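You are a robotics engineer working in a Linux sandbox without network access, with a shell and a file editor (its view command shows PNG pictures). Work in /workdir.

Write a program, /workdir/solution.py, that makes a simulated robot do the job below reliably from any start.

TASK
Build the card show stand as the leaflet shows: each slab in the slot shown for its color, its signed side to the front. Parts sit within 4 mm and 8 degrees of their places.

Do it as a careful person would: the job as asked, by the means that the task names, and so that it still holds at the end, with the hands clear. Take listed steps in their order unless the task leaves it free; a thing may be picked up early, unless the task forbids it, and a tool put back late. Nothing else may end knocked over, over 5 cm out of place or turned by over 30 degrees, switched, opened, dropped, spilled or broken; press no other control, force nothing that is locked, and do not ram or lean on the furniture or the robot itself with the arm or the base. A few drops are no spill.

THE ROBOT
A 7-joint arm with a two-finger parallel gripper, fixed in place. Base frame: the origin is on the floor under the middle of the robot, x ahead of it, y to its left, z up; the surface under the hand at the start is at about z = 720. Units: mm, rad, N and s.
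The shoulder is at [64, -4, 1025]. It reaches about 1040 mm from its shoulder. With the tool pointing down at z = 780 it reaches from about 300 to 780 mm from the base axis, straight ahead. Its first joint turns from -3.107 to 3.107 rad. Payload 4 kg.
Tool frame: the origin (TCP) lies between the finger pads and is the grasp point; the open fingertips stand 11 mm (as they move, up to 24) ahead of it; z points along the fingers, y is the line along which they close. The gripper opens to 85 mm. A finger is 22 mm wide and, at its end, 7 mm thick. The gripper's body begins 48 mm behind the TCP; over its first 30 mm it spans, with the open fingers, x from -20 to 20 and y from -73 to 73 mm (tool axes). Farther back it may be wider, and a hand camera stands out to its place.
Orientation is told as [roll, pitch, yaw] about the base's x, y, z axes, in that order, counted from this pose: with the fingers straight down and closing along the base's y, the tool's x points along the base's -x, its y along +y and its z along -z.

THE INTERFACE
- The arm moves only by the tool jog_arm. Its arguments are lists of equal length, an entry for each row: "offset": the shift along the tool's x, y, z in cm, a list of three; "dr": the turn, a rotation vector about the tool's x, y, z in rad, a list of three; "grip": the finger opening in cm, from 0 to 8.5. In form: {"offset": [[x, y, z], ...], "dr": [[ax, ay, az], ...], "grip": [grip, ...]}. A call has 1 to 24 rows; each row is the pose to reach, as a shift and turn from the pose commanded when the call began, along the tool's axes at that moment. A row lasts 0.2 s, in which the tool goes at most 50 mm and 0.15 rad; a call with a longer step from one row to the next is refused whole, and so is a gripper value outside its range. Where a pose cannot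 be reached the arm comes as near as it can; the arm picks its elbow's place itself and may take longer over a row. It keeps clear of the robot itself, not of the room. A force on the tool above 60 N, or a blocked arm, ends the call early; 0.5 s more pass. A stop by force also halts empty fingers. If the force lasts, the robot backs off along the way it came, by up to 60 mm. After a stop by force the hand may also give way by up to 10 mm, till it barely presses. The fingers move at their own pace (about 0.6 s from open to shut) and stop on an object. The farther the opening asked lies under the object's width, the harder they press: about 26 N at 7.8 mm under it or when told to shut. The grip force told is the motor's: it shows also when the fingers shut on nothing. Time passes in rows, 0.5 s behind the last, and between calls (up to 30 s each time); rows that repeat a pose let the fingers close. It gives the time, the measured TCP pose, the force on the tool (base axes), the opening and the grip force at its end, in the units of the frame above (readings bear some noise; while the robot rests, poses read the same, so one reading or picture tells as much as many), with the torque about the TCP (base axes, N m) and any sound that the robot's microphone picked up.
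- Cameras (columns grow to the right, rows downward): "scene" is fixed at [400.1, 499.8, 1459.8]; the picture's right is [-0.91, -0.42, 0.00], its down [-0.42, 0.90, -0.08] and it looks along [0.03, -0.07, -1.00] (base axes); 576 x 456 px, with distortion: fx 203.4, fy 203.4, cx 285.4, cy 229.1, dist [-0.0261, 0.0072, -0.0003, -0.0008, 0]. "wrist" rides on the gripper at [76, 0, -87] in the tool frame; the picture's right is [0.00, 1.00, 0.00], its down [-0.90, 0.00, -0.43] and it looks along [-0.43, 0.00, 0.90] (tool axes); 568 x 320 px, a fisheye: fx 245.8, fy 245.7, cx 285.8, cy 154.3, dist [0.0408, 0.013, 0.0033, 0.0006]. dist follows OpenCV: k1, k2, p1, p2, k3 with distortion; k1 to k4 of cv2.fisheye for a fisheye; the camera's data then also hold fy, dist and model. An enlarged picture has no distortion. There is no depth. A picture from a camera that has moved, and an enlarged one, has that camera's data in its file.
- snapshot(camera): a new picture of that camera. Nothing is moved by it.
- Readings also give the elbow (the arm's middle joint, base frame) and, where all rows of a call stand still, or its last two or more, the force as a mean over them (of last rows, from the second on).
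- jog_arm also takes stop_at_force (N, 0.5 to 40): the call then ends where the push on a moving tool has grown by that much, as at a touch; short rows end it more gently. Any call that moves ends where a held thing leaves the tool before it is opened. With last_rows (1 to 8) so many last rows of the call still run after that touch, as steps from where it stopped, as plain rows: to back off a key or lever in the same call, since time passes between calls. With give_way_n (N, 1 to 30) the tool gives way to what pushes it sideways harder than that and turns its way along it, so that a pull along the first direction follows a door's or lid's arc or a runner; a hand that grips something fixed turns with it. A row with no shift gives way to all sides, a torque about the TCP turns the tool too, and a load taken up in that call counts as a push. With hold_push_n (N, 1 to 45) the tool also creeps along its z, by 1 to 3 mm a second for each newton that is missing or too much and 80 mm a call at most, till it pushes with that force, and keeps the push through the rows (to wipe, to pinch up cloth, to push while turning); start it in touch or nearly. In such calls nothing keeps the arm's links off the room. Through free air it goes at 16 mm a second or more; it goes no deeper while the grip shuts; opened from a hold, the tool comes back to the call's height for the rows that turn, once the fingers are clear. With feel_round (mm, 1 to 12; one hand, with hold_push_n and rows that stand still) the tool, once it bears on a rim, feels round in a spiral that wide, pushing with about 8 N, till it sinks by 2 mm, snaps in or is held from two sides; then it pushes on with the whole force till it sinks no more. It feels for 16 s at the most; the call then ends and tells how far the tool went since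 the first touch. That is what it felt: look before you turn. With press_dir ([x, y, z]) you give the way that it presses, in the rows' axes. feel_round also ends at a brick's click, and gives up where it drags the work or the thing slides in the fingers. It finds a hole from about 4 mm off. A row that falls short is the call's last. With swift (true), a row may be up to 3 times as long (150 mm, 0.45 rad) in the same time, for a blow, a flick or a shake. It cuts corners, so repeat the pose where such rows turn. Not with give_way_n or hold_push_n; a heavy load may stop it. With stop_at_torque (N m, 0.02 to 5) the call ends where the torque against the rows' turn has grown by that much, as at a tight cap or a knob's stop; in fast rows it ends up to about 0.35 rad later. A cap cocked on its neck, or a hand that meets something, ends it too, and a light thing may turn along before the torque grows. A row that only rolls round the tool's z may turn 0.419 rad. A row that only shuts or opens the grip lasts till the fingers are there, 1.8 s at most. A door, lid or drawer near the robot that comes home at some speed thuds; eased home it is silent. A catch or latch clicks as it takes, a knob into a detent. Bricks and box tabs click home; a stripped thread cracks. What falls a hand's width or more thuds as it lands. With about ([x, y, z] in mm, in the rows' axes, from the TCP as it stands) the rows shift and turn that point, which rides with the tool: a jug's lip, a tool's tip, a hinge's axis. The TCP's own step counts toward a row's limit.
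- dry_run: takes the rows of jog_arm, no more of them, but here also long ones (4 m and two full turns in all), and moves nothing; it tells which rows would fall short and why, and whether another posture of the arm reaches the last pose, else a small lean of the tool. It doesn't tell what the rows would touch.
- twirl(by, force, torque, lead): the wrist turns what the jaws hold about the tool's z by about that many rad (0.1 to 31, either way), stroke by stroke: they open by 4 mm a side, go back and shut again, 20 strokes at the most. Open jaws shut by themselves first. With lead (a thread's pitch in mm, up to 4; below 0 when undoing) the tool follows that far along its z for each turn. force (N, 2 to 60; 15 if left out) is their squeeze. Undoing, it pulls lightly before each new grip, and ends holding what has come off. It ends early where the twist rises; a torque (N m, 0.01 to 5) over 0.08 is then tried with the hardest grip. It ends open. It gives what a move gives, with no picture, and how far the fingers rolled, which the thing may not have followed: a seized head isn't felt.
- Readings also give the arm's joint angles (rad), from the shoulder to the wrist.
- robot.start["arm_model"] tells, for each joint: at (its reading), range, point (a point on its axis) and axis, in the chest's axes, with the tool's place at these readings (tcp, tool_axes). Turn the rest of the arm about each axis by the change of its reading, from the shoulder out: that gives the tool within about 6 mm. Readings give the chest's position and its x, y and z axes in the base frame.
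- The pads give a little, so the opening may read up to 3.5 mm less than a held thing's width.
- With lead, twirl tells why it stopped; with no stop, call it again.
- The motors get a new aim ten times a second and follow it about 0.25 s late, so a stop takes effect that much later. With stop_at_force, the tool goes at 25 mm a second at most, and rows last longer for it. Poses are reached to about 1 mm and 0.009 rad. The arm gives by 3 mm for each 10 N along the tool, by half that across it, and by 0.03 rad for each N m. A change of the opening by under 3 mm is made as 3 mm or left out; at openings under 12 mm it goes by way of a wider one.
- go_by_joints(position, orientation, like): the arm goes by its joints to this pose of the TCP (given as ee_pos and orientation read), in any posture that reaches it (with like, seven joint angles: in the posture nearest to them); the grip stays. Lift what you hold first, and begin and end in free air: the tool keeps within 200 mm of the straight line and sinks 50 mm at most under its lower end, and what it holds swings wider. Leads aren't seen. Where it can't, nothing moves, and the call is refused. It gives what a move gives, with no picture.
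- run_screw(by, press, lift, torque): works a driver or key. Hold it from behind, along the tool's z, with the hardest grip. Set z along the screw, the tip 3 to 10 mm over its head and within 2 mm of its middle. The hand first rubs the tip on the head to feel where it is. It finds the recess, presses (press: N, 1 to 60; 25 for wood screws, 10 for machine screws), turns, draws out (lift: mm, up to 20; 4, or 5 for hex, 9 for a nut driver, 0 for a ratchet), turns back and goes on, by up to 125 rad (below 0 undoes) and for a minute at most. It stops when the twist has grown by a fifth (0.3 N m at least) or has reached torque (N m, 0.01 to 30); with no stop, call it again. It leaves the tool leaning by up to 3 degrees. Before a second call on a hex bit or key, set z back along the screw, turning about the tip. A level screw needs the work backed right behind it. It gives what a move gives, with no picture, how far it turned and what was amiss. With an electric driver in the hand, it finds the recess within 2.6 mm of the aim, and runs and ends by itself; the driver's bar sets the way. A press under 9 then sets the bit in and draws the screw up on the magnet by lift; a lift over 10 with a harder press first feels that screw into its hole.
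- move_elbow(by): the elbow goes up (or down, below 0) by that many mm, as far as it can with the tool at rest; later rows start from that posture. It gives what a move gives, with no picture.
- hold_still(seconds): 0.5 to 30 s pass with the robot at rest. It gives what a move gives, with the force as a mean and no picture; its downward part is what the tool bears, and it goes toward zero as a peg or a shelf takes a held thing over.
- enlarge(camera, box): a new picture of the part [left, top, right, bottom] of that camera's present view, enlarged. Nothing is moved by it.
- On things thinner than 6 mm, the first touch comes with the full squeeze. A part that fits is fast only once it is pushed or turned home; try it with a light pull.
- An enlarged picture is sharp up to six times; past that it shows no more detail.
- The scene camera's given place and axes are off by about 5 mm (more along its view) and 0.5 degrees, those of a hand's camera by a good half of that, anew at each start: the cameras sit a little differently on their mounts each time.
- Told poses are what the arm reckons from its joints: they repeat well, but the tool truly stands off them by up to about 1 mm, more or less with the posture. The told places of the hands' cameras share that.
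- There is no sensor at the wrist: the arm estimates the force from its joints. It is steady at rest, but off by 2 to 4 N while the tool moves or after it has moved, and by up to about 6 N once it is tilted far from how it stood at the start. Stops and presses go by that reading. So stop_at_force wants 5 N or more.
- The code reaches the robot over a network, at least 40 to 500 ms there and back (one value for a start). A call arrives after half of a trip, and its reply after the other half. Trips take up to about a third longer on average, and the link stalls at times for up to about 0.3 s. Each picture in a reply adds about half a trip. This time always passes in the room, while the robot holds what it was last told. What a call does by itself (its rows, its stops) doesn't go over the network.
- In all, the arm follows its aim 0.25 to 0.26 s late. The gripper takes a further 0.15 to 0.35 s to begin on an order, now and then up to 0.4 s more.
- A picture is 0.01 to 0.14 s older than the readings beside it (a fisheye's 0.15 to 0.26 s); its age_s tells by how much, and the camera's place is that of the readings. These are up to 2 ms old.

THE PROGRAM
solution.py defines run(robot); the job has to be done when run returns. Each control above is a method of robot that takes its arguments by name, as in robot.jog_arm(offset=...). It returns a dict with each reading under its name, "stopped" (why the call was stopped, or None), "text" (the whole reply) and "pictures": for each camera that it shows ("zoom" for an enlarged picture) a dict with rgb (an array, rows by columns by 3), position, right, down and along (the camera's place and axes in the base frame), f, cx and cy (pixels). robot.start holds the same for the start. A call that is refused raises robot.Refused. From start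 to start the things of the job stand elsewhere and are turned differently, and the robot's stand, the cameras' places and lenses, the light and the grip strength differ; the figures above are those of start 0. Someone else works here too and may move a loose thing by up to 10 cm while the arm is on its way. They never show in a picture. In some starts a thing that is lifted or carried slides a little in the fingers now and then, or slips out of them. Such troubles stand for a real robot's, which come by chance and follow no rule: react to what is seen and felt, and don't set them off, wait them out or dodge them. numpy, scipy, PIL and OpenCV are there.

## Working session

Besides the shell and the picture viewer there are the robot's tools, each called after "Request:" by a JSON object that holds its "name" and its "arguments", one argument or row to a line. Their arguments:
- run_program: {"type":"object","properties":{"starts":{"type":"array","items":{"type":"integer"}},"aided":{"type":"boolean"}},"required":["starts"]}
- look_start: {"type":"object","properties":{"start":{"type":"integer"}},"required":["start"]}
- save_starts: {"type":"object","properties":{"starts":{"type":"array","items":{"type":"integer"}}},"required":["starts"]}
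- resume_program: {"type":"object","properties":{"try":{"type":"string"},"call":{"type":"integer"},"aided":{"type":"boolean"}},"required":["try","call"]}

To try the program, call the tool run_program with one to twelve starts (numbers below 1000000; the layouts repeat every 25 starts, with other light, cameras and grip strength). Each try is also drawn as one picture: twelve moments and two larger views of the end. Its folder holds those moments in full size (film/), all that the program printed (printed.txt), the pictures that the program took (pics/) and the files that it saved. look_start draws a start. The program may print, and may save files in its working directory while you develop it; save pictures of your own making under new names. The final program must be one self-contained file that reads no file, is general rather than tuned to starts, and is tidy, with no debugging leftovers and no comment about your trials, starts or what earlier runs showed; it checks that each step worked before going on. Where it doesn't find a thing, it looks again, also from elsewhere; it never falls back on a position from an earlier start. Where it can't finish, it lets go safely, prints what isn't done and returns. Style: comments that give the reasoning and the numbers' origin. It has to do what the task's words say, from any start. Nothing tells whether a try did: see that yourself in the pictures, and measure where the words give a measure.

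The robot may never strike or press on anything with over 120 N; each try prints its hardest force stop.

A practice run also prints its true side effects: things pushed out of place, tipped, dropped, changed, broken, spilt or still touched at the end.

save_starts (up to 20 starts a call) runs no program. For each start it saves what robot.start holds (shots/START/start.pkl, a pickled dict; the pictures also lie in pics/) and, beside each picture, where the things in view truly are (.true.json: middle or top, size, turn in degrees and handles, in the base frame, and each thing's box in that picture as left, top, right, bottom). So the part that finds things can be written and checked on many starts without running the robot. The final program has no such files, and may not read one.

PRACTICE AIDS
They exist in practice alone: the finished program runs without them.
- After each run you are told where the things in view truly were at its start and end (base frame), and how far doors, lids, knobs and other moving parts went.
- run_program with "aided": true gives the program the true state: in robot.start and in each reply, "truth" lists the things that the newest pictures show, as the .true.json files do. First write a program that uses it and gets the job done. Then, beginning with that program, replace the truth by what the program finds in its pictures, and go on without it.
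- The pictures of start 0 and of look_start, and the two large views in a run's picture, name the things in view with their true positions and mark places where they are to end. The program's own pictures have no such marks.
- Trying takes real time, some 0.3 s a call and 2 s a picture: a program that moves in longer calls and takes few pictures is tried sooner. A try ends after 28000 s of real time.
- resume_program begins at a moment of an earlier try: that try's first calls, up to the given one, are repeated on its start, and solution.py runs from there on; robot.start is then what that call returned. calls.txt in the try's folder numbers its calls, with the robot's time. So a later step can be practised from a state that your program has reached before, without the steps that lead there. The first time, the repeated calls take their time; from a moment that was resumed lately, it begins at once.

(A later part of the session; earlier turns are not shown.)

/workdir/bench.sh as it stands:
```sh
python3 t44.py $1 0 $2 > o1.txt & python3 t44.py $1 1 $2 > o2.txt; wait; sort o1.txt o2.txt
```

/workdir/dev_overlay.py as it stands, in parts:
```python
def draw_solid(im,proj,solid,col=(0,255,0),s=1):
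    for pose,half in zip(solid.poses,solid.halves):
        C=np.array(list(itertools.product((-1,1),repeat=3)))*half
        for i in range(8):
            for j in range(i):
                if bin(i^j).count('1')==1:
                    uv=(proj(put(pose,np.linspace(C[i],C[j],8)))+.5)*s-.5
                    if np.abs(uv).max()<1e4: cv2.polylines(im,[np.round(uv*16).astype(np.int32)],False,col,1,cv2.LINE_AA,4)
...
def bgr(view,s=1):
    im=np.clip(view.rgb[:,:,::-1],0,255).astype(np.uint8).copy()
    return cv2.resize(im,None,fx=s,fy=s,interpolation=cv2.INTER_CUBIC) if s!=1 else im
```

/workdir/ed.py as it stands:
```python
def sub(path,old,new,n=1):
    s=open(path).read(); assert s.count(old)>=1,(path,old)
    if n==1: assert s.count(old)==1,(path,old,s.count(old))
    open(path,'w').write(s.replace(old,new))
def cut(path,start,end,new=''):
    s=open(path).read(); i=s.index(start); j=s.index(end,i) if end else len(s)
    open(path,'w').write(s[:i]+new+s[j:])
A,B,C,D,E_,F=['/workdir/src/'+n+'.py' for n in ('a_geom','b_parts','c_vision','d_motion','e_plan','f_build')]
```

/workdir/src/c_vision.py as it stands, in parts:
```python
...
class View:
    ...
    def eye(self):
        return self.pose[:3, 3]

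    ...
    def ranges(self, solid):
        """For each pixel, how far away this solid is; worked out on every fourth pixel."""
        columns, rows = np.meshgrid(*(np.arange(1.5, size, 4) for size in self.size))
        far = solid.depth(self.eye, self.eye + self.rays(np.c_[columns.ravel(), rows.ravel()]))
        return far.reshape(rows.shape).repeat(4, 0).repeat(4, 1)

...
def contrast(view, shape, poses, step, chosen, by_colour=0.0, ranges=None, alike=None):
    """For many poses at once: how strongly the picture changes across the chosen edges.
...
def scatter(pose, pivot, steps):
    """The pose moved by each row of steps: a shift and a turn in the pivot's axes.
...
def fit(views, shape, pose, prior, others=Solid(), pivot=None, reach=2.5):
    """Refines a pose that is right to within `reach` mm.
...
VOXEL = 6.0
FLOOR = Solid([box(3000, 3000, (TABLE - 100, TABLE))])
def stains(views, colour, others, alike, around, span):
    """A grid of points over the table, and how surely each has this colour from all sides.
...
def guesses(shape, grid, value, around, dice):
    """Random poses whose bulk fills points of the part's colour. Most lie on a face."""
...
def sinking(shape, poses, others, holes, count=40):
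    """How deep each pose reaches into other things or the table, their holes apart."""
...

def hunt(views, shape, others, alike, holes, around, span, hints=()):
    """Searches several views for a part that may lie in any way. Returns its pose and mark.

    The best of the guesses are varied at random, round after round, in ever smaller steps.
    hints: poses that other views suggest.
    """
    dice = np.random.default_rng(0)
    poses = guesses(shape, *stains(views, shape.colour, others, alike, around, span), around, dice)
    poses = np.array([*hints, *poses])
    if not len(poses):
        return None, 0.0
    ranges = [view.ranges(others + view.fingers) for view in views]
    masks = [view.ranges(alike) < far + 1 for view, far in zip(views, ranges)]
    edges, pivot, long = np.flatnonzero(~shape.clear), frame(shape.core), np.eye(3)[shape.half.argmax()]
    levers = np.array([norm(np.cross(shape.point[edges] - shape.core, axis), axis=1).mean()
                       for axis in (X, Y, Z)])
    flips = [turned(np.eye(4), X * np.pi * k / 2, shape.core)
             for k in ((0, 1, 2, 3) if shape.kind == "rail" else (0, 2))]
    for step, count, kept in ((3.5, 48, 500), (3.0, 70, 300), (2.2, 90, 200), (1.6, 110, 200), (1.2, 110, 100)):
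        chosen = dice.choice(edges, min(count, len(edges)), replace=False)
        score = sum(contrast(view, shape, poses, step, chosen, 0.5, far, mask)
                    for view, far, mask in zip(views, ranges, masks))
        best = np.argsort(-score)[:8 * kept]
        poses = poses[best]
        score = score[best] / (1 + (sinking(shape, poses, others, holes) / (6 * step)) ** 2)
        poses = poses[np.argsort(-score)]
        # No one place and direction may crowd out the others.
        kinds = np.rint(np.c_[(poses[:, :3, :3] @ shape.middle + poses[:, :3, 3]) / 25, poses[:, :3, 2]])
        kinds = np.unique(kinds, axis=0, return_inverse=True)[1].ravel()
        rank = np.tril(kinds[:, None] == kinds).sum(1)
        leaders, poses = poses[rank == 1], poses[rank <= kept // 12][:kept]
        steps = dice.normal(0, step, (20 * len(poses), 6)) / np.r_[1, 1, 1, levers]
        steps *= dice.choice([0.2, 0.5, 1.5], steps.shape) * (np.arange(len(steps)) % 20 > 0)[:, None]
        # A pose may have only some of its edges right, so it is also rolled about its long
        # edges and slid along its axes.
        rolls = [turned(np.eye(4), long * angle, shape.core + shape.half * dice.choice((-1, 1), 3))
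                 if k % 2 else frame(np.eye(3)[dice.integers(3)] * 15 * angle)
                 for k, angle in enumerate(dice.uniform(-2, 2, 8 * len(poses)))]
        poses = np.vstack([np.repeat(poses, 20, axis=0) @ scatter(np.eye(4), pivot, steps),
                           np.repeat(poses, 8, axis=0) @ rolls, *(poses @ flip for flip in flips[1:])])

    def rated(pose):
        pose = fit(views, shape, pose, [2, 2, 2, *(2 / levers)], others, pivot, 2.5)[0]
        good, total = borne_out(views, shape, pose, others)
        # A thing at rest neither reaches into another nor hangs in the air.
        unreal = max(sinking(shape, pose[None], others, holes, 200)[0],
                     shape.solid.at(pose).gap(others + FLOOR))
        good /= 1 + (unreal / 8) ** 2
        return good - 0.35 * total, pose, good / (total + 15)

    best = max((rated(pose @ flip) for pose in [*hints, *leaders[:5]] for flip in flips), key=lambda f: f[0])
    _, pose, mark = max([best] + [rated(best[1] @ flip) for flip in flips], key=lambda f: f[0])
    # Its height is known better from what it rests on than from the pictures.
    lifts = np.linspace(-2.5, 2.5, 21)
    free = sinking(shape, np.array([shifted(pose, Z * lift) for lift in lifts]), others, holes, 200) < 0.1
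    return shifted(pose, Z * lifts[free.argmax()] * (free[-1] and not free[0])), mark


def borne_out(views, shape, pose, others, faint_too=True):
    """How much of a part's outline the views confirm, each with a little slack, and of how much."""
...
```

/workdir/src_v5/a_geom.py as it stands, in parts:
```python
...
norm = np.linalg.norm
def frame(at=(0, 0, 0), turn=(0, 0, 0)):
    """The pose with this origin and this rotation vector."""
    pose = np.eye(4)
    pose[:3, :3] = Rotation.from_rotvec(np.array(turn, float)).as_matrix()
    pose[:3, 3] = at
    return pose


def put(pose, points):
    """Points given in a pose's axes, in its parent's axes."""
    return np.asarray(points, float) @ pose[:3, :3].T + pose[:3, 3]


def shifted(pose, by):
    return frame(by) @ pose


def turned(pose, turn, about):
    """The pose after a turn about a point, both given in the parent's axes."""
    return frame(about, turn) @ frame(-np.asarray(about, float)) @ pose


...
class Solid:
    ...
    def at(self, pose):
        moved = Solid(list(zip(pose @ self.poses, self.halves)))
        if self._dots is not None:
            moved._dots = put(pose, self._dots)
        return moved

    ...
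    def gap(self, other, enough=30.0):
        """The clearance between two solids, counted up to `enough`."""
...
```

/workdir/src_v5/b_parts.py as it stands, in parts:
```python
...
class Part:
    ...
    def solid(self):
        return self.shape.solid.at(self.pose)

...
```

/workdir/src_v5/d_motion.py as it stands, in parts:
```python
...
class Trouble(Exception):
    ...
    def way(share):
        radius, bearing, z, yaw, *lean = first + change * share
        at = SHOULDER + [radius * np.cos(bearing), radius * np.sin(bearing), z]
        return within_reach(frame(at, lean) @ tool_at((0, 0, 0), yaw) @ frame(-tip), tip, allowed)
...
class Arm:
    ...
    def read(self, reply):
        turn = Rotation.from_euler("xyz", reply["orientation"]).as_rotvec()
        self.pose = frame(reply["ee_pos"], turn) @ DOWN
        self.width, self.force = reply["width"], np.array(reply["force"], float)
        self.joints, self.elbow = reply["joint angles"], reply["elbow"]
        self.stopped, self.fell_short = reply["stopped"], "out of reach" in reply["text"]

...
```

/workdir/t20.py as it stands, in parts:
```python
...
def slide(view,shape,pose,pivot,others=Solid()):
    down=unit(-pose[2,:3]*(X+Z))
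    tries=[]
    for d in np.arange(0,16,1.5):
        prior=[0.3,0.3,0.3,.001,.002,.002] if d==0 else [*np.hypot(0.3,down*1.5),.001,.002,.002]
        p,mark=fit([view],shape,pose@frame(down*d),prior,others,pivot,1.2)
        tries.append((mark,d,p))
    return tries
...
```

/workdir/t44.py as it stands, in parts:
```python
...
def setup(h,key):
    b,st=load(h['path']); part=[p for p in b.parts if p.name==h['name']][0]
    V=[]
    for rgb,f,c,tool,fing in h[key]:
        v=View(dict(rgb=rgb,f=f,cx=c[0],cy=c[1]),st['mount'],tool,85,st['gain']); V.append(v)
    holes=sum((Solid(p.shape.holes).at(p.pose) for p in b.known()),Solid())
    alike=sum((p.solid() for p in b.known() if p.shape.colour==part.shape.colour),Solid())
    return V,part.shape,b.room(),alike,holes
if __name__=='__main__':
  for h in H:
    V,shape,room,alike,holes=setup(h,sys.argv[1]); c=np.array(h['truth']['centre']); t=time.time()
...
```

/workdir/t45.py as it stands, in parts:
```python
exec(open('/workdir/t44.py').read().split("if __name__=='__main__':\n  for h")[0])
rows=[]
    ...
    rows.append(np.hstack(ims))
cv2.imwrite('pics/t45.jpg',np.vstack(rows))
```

```bash
cd /workdir && cat > t46.py <<'E'
exec(open('/workdir/t44.py').read().split("if __name__=='__main__':\n  for h")[0])
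rows=[]
for h in H:
    V,shape,room,alike,holes=setup(h,sys.argv[1]); t=h['truth']; c=np.array(t['centre'])
    R=[v.ranges(room+v.fingers) for v in V]; M=[v.ranges(alike)<f+1 for v,f in zip(V,R)]; edges=np.flatnonzero(~shape.clear)
    def rep(P,tag):
        g=borne_out(V,shape,P,room)
        print(h['path'],tag,g,'%.2f'%(g[0]/(g[1]+15)),sinking(shape,P[None],room,holes,200),put(P,shape.middle),[sum(contrast(v,shape,P[None],s,edges,.5,f,m) for v,f,m in zip(V,R,M))[0].round(2) for s in (3.5,2.2,1.2)]); return g[0]/(g[1]+15)
    best=(None,0)
    for sg in (1,-1):
        P=frame(c,Z*np.radians(t['yaw']))@frame(turn=X*sg*np.radians(t['tilt']))@frame(-shape.middle)
        P2,m=fit(V,shape,P,[2,2,2,.05,.02,.02],room,frame(shape.core),2.5); best=max(best,(P2,rep(P2,sg)),key=lambda f:f[1])
    T=best[0]
    grid,val=stains(V,shape.colour,room,alike,c+[30,-30,0],450)
    G=guesses(shape,grid,val,c+[30,-30,0],np.random.default_rng(0))
    ends=shape.core+np.outer([-1,1],shape.half*(shape.half==shape.half.max()))
    A=ends@G[:,:3,:3].transpose(0,2,1)+G[:,None,:3,3]; B=put(T,ends); d=np.minimum(norm(A-B,axis=2).max(1),norm(A-B[::-1],axis=2).max(1))
    print(np.sort(d)[:12],(val>.4).sum(), map_coordinates(val,((put(T,np.linspace(*ends,9))-grid[0,0,0])/VOXEL).T,order=0))
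    p,m=hunt(V,shape,room,alike,holes,c+[30,-30,0],450); rep(p,'found')
    ims=[]
    for v in V[:6]:
        im=bgr(v); draw_solid(im,v.pixels,shape.solid.at(T)); draw_solid(im,v.pixels,shape.solid.at(p),(0,0,255)); ims.append(cv2.resize(im,(380,380),interpolation=cv2.INTER_AREA))
    rows.append(np.hstack(ims))
cv2.imwrite('pics/t45.jpg',np.vstack(rows))
E
python3 t46.py W 77/state_374,52/state_199,81/state_259,84/state_362
```

```text
runs/025_start84/state_362_find_fallen.pkl 1 [ 67.3  162.21] 0.38 [1.07] [652.84 119.69 803.31] [np.float64(1.11), np.float64(1.03), np.float64(0.92)]
runs/025_start84/state_362_find_fallen.pkl -1 [104.73 131.18] 0.72 [1.66] [652.07 118.39 802.46] [np.float64(1.99), np.float64(1.9), np.float64(1.75)]
[1.58 3.89 4.42 5.8  6.13 7.16 7.19 7.5  7.56 7.63 7.7  7.81] 1403 [0.   0.71 0.8  0.51 0.51 0.65 0.   0.86 0.86]
runs/025_start84/state_362_find_fallen.pkl found [ 69.41 153.92] 0.41 [3.16] [709.53 101.29 810.52] [np.float64(1.71), np.float64(1.56), np.float64(1.36)]
runs/025_start81/state_259_find_fallen.pkl 1 [135.67 182.6 ] 0.69 [0.24] [410.68 353.32 758.63] [np.float64(2.22), np.float64(2.22), np.float64(2.22)]
runs/025_start81/state_259_find_fallen.pkl -1 [130.31 141.29] 0.83 [0.2] [410.68 353.31 758.65] [np.float64(2.46), np.float64(2.49), np.float64(2.5)]
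[21.81 21.86 22.96 24.14 25.15 25.75 26.13 26.3  26.38 26.39 27.13 27.27] 19221 [0.53 0.55 0.55 0.4  0.   0.   0.51 0.86 0.5 ]
runs/025_start81/state_259_find_fallen.pkl found [ 41.82 109.47] 0.34 [0.] [448.87 371.19 845.33] [np.float64(2.1), np.float64(1.92), np.float64(1.67)]
runs/019_start52/state_199_find_fallen.pkl 1 [163.16 189.49] 0.80 [0.] [390.12 375.93 754.43] [np.float64(2.61), np.float64(2.5), np.float64(2.33)]
runs/019_start52/state_199_find_fallen.pkl -1 [163.16 189.49] 0.80 [0.] [390.12 375.93 754.43] [np.float64(2.61), np.float64(2.5), np.float64(2.33)]
[ 5.76  7.81  8.61  8.83  9.44 10.77 11.52 11.99 12.54 12.64 12.83 14.34] 29373 [0.48 0.89 0.89 0.53 0.53 0.77 0.89 0.89 0.75]
runs/019_start52/state_199_find_fallen.pkl found [ 54.23 137.69] 0.36 [0.01] [432.57 335.14 758.79] [np.float64(2.29), np.float64(2.01), np.float64(1.79)]
runs/025_start77/state_374_find_fallen.pkl 1 [120.11 161.8 ] 0.68 [0.] [351.46 402.24 735.54] [np.float64(2.19), np.float64(1.96), np.float64(1.79)]
runs/025_start77/state_374_find_fallen.pkl -1 [120.11 142.34] 0.76 [0.] [351.46 402.24 735.54] [np.float64(2.26), np.float64(2.03), np.float64(1.86)]
[4.37 5.21 6.42 6.97 7.46 7.56 7.96 8.24 8.37 8.53 8.54 8.6 ] 29683 [0.87 0.86 0.86 0.89 0.89 0.89 0.89 0.89 0.66]
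runs/025_start77/state_374_find_fallen.pkl found [ 71.9  155.91] 0.42 [0.07] [473.68 328.97 760.56] [np.float64(1.33), np.float64(1.54), np.float64(1.64)]
```

View /workdir/pics/t45.jpg

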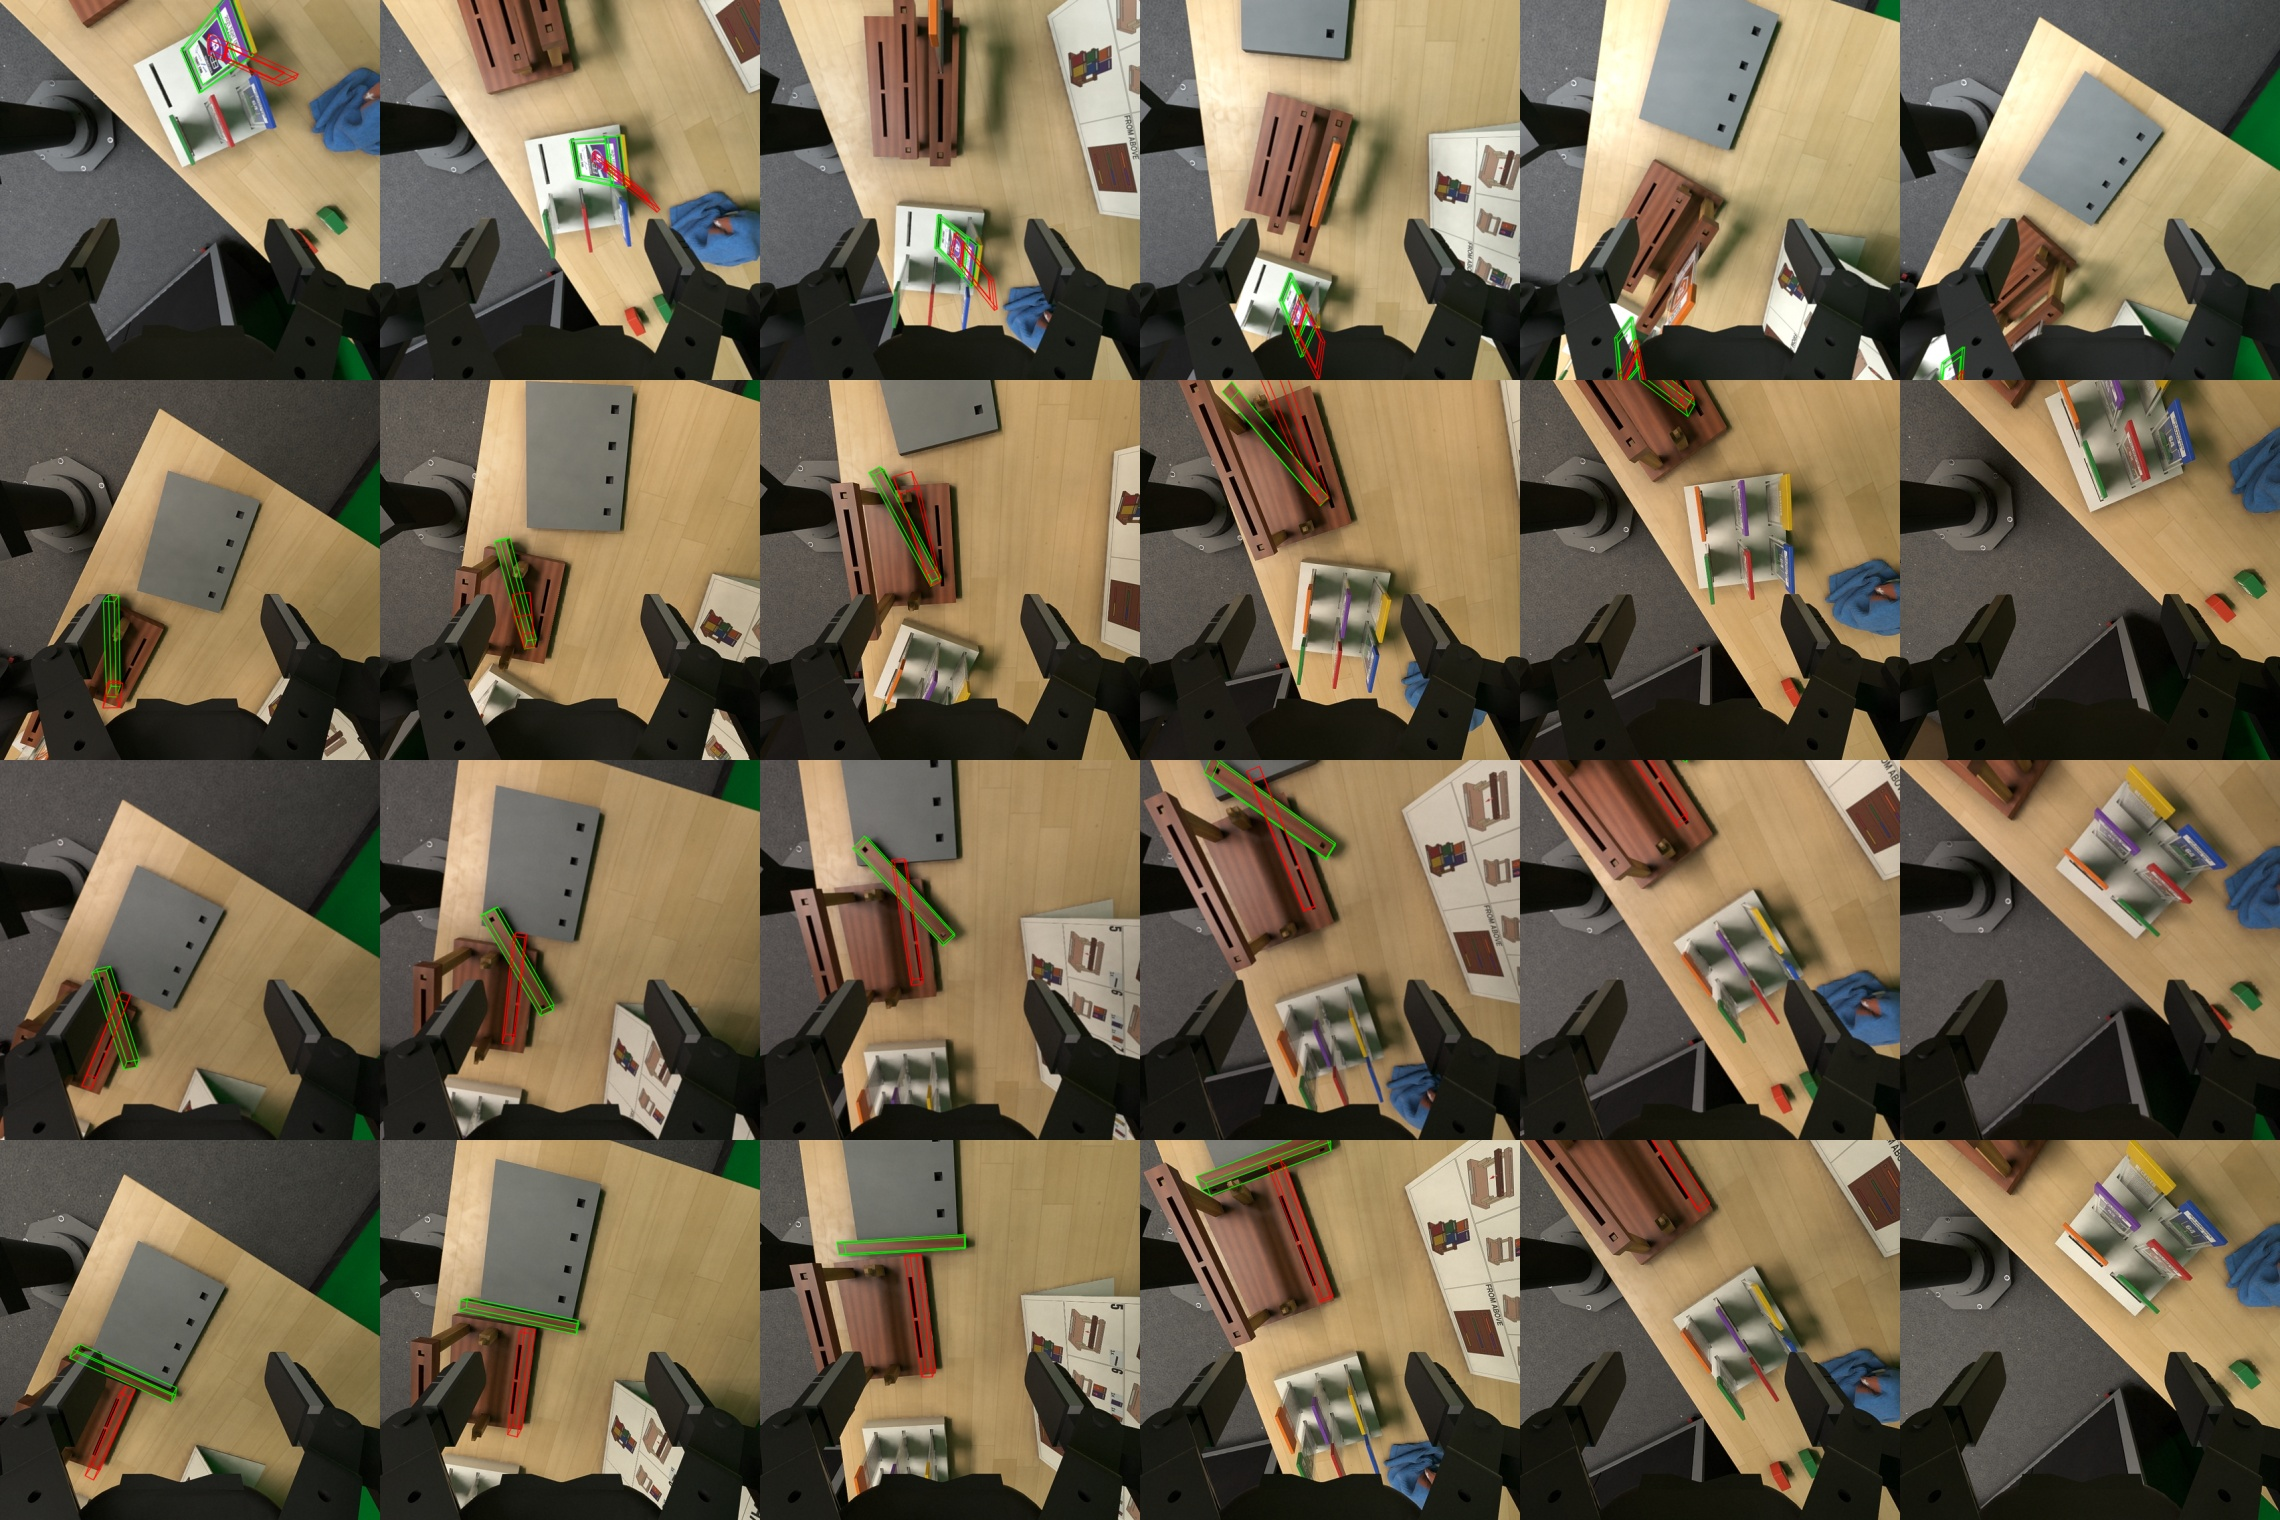

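```bash
cd /workdir && cat > t47.py <<'E'
exec(open('/workdir/t44.py').read().split("if __name__=='__main__':\n  for h")[0])
_sink=sinking
for h in H:
    V,shape,room,alike,holes=setup(h,sys.argv[1]); t=h['truth']; c=np.array(t['centre']); best=(None,0)
    for sg in (1,-1):
        P=frame(c,Z*np.radians(t['yaw']))@frame(turn=X*sg*np.radians(t['tilt']))@frame(-shape.middle)
        best=max(best,fit(V,shape,P,[2,2,2,.05,.02,.02],room,frame(shape.core),2.5),key=lambda f:f[1])
    T=best[0]; ends=shape.core+np.outer([-1,1],shape.half*(shape.half==shape.half.max()))
    def sinking(shape,G,o,hs,count=40):
        r=_sink(shape,G,o,hs,count)
        if len(G)>50:
            A=ends@G[:,:3,:3].transpose(0,2,1)+G[:,None,:3,3]; B=put(T,ends); d=np.minimum(norm(A-B,axis=2).max(1),norm(A-B[::-1],axis=2).max(1))
            L=sys._getframe(1).f_locals; sc=L['score'][L['best']]; k=np.argsort(d)[:4]; near=np.flatnonzero(d<15)[:4]
            print('  top',sc[[0,100,500,-1]],'nearest',d[k],k,'| best near',near,sc[near],d[near],r[near],'true',sum(contrast(v,shape,T[None],L['step'],L['chosen'],.5,f,m) for v,f,m in zip(V,L['ranges'],L['masks'])))
        return r
    p,m=hunt(V,shape,room,alike,holes,c+[30,-30,0],450); print(h['path'],m,norm(put(p,shape.middle)-c))
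E
python3 t47.py W 77/state_374,52/state_199 > o1.txt & python3 t47.py W 81/state_259,84/state_362; wait; cat o1.txt
```

```text
  top [2.01 1.66 1.53 1.29] nearest [3.89 4.42 6.13 7.5 ] [ 508  327 1280  753] | best near [23 26 47 55] [1.81 1.8  1.74 1.73] [12.96 11.86 10.71 10.21] [13.33  6.9   6.16 13.34] true [2.14]
  top [2.06 1.79 1.66 1.47] nearest [ 3.88 10.57 10.65 10.71] [2201 1605  244  465] | best near [39 46 57 60] [1.87 1.85 1.84 1.84] [14.77 14.01 11.22 13.65] [ 6.88  3.15 13.49  3.09] true [2.08]
  top [1.85 1.65 1.54 1.41] nearest [ 5.87 11.67 11.88 13.36] [ 802  836 1235  519] | best near [26 53 56 60] [1.72 1.68 1.68 1.68] [14.36 14.01 14.   13.37] [7.35 3.15 4.03 3.39] true [2.]
  top [1.72 1.53 1.41 1.27] nearest [10.9  11.6  12.61 12.83] [ 976 1495 1249  799] | best near [459 500 509 668] [1.42 1.41 1.41 1.38] [14.26 14.83 14.01 14.12] [3.17 3.18 3.15 3.52] true [1.85]
  top [1.66 1.55 1.44 1.4 ] nearest [19.44 19.51 19.86 20.57] [744 316 267 619] | best near [] [] [] [] true [1.74]
runs/025_start84/state_362_find_fallen.pkl 0.3553878206916549 59.71420836483428
  top [2.19 1.79 1.55 1.15] nearest [26.38 27.27 31.16 32.09] [1361 1862 2814 3019] | best near [] [] [] [] true [2.57]
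  top [2.4  2.1  1.95 1.73] nearest [34.37 36.54 37.74 38.65] [1905  474  680 2356] | best near [] [] [] [] true [2.33]
  top [2.24 2.06 1.94 1.82] nearest [13.4  36.36 39.48 39.8 ] [ 887 1354  223  594] | best near [887] [1.89] [13.4] [0.14] true [2.53]
  top [2.18 1.96 1.87 1.78] nearest [37.92 38.64 40.38 40.44] [ 611  539 1325 1154] | best near [] [] [] [] true [2.54]
  top [2.06 1.91 1.78 1.74] nearest [87.76 88.42 88.44 88.77] [512 682 459 414] | best near [] [] [] [] true [2.51]
runs/025_start81/state_259_find_fallen.pkl 0.2505368260934398 96.40726180081639
  top [2.16 1.62 1.37 1.04] nearest [ 5.76  8.61  9.44 11.99] [472 946 238 215] | best near [215 238 434 472] [1.5  1.49 1.4  1.38] [11.99  9.44 14.34  5.76] [0.   4.42 1.16 0.  ] true [2.59]
  top [2.4  2.03 1.76 1.51] nearest [4.83 5.76 5.76 5.76] [ 501  563 1146 1646] | best near [  9  42 453 501] [2.23 2.13 1.77 1.76] [6.62 5.76 9.44 4.83] [4.44 0.   8.43 0.  ] true [2.62]
  top [2.23 2.01 1.86 1.69] nearest [4.99 5.47 5.76 5.77] [ 218  395 1068 1226] | best near [188 218 279 395] [1.97 1.96 1.93 1.89] [5.97 4.99 6.22 5.47] [4.68 1.7  4.44 4.76] true [2.47]
  top [2.11 1.9  1.79 1.67] nearest [2.78 2.85 4.43 4.99] [ 37   1 757 130] | best near [  1  37 130 409] [2.06 1.95 1.88 1.81] [2.85 2.78 4.99 5.39] [5.93 5.55 1.7  5.71] true [2.52]
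  top [1.97 1.86 1.77 1.74] nearest [  6.25  99.66 102.08 102.56] [453 524 601 477] | best near [453] [1.78] [6.25] [2.42] true [2.36]
runs/019_start52/state_199_find_fallen.pkl 0.3145067544080269 59.12321120882187
  top [2.2  1.61 1.33 0.97] nearest [4.37 5.21 7.96 8.6 ] [ 25 349 379 291] | best near [ 15  23  25 178] [1.89 1.84 1.83 1.51] [ 8.93  9.68  4.37 11.21] [5.42 3.11 1.79 0.  ] true [2.14]
  top [2.43 2.02 1.81 1.54] nearest [2.23 3.33 3.91 4.37] [ 122 1333   26 1109] | best near [ 26  38 122 193] [2.2  2.15 2.   1.93] [ 3.91 11.21  2.23  4.82] [1.07 0.   1.32 0.48] true [2.08]
  top [2.3  2.04 1.89 1.73] nearest [2.23 2.23 3.19 3.55] [1179 1577 1188 1208] | best near [292 302 407 512] [1.95 1.95 1.91 1.89] [ 5.57  5.63 10.83  4.76] [0.   0.   0.   0.22] true [2.01]
  top [2.25 1.94 1.82 1.69] nearest [3.13 4.61 5.57 5.63] [1057  347 1271 1473] | best near [347 537 697 890] [1.85 1.82 1.79 1.77] [4.61 5.63 6.15 7.61] [0.   0.   0.   0.64] true [1.65]
  top [2.05 1.86 1.77 1.74] nearest [  8.3  232.57 233.48 233.92] [795 753 392 408] | best near [795] [1.74] [8.3] [1.99] true [1.84]
runs/025_start77/state_374_find_fallen.pkl 0.39787563435351064 144.2012850755046
```

```bash
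cd /workdir && sed -n '/^def hunt/,/^def borne_out/p' src/c_vision.py | head -n -1 > h0.py && python3 - <<'E'
s=open('h0.py').read()
a=s.replace("np.flatnonzero(~shape.clear), frame","np.flatnonzero(~shape.clear & ~shape.rim), frame")
a=a.replace("kinds = np.rint(np.c_[(poses[:, :3, :3] @ shape.middle + poses[:, :3, 3]) / 25, poses[:, :3, 2]])",
"""along = poses[:, :3, :3] @ long
        kinds = np.rint(np.c_[(poses[:, :3, :3] @ shape.middle + poses[:, :3, 3]) / 50, 3 * np.abs(along)])""")
open('h1.py','w').write(a)
b=a.replace("rank <= kept // 12","rank <= 8").replace("leaders[:5]","leaders[:8]")
open('h2.py','w').write(b)
E
sh bench.sh W h1.py | grep -v "err   [0-3]"; echo; sh bench.sh W h2.py | grep -v "err   [0-3]"
```

```text
022_start51/state_560            walnut err  93.3 mark 0.50  21 s MISS
025_start77/state_490            walnut err 121.8 mark 0.34  23 s MISS
025_start81/state_259            walnut err  15.9 mark 0.57  24 s MISS
025_start81/state_644            walnut err  35.5 mark 0.49  25 s MISS
025_start81/state_931            walnut err  17.7 mark 0.59  24 s MISS
025_start82/state_861            red    err  12.3 mark 0.17  20 s MISS
025_start84/state_362            purple err  65.1 mark 0.46  26 s MISS
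025_start84/state_425            purple err  66.6 mark 0.43  34 s MISS
025_start84/state_608            purple err 120.3 mark 0.51  23 s MISS

019_start51/state_464            green  err   6.6 mark 0.67  47 s MISS
022_start51/state_560            walnut err 181.0 mark 0.38  36 s MISS
025_start77/state_490            walnut err 119.7 mark 0.34  30 s MISS
025_start81/state_259            walnut err  17.6 mark 0.55  26 s MISS
025_start81/state_644            walnut err   7.9 mark 0.53  27 s MISS
025_start81/state_931            walnut err  17.7 mark 0.55  28 s MISS
025_start84/state_425            purple err  61.9 mark 0.47  32 s MISS
025_start84/state_608            purple err 109.8 mark 0.49  23 s MISS
```

```bash
cd /workdir && python3 - <<'E'
from ed import *
cut(C,'def hunt(','def borne_out','''def hunt(views, shape, others, alike, holes, around, span, hints=()):
    """Searches several views for a part that may lie in any way. Returns its pose and mark.

    The best of the guesses are varied at random, round after round, in ever smaller steps.
    hints: poses that other views suggest.
    """
    dice = np.random.default_rng(0)
    poses = guesses(shape, *stains(views, shape.colour, others, alike, around, span), around, dice)
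    poses = np.array([*hints, *poses])
    if not len(poses):
        return None, 0.0
    ranges = [view.ranges(others + view.fingers) for view in views]
    masks = [view.ranges(alike) < far + 1 for view, far in zip(views, ranges)]
    # A rail's slots are left out at first: the base has just the same.
    edges, pivot = np.flatnonzero(~shape.clear & ~shape.rim), frame(shape.core)
    long = np.eye(3)[shape.half.argmax()]
    levers = np.array([norm(np.cross(shape.point[edges] - shape.core, axis), axis=1).mean()
                       for axis in (X, Y, Z)])
    flips = [turned(np.eye(4), X * np.pi * k / 2, shape.core)
             for k in ((0, 1, 2, 3) if shape.kind == "rail" else (0, 2))]

    def leap():
        """A pose may have only some of its edges right: a roll about one of them, or a slide."""
        size, edge = dice.uniform(-2, 2), shape.core + shape.half * dice.choice((-1, 1), 3)
        if dice.random() < 0.5:
            return turned(np.eye(4), long * size, edge)
        return frame(dice.choice(np.eye(3)) * 15 * size)

    for step, count, kept in ((3.5, 48, 500), (3.0, 70, 300), (2.2, 90, 200), (1.6, 110, 200), (1.2, 110, 100)):
        chosen = dice.choice(edges, min(count, len(edges)), replace=False)
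        score = sum(contrast(view, shape, poses, step, chosen, 0.5, far, mask)
                    for view, far, mask in zip(views, ranges, masks))
        best = np.argsort(-score)[:8 * kept]
        poses = poses[best]
        score = score[best] / (1 + (sinking(shape, poses, others, holes) / (6 * step)) ** 2)
        poses = poses[np.argsort(-score)]
        # No one place and direction may crowd out the others.
        turns, places = poses[:, :3, :3], poses[:, :3, 3]
        kinds = np.rint(np.c_[(turns @ shape.middle + places) / 50, 3 * np.abs(turns @ long)])
        kinds = np.unique(kinds, axis=0, return_inverse=True)[1].ravel()
        rank = np.tril(kinds[:, None] == kinds).sum(1)
        leaders, poses = poses[rank == 1], poses[rank <= 8][:kept]
        steps = dice.normal(0, step, (20 * len(poses), 6)) / np.r_[1, 1, 1, levers]
        steps *= dice.choice([0.2, 0.5, 1.5], steps.shape) * (np.arange(len(steps)) % 20 > 0)[:, None]
        poses = np.vstack([np.repeat(poses, 20, axis=0) @ scatter(np.eye(4), pivot, steps),
                           [pose @ leap() for pose in np.repeat(poses, 8, axis=0)],
                           *(poses @ flip for flip in flips[1:])])

    def rated(pose):
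        pose = fit(views, shape, pose, [2, 2, 2, *(2 / levers)], others, pivot, 2.5)[0]
        good, total = borne_out(views, shape, pose, others)
        # A thing at rest neither reaches into another nor hangs in the air.
        unreal = max(sinking(shape, pose[None], others, holes, 200)[0],
                     shape.solid.at(pose).gap(others + FLOOR))
        good /= 1 + (unreal / 8) ** 2
        return good - 0.35 * total, pose, good / (total + 15)

    best = max((rated(pose @ flip) for pose in [*hints, *leaders[:8]] for flip in flips), key=lambda f: f[0])
    # Its ends are short and count little in the search, so slides along it are tried too.
    for moves in (flips, [frame(long * far) for far in np.arange(-36, 37, 4)], flips):
        best = max([best] + [rated(best[1] @ move) for move in moves], key=lambda f: f[0])
    _, pose, mark = best
    # Its height is known better from what it rests on than from the pictures.
    lifts = np.linspace(-2.5, 2.5, 21)
    free = sinking(shape, np.array([shifted(pose, Z * lift) for lift in lifts]), others, holes, 200) < 0.1
    return shifted(pose, Z * lifts[free.argmax()] * (free[-1] and not free[0])), mark


''')
E
sh bench.sh V;  sh bench.sh W | grep MISS
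```

```text
019_start51/state_464            green  err   1.3 mark 0.88  29 s 
019_start52/state_199            walnut err   1.0 mark 0.89  34 s 
019_start56/state_219            oak    err   1.2 mark 0.88  24 s 
019_start56/state_323            orange err   0.5 mark 0.89  30 s 
022_start50/state_477            red    err   0.7 mark 0.89  30 s 
022_start51/state_560            walnut err  97.8 mark 0.41  22 s MISS
022_start54/state_569            blue   err   0.8 mark 0.87  26 s 
022_start57/state_550            blue   err   0.7 mark 0.87  32 s 
022_start59/state_428            green  err   0.7 mark 0.91  27 s 
025_start77/state_374            walnut err 121.0 mark 0.24  33 s MISS
025_start77/state_490            walnut err   0.6 mark 0.86  31 s 
025_start81/state_259            walnut err  67.9 mark 0.41  42 s MISS
025_start81/state_644            walnut err   0.8 mark 0.82  42 s 
025_start81/state_839            walnut err   1.6 mark 0.84  41 s 
025_start81/state_931            walnut err   0.6 mark 0.80  34 s 
025_start82/state_584            red    err   1.2 mark 0.82  31 s 
025_start82/state_861            red    err   1.1 mark 0.88  39 s 
025_start84/state_362            purple err   0.9 mark 0.85  28 s 
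025_start84/state_425            purple err   1.1 mark 0.88  31 s 
025_start84/state_608            purple err   0.7 mark 0.89  31 s 
Still running in the background as job /tmp/bash_jobs.1000/bd7778da3e97 (pid 7469).
```

```bash
cd /workdir; cat /tmp/bash_jobs.1000/bd7778da3e97/rc 2>/dev/null; tail -n +21 /tmp/bash_jobs.1000/bd7778da3e97/stdout; ps aux | grep t44 | head
```

```text
0
022_start51/state_560            walnut err  93.1 mark 0.33  29 s MISS
025_start77/state_490            walnut err 119.8 mark 0.36  39 s MISS
025_start84/state_362            purple err  65.0 mark 0.47  34 s MISS
025_start84/state_425            purple err  74.1 mark 0.44  43 s MISS
025_start84/state_608            purple err  68.2 mark 0.50  25 s MISS
agent     7518  0.0  0.0   4320  2628 ?        S    23:54   0:00 grep t44
```

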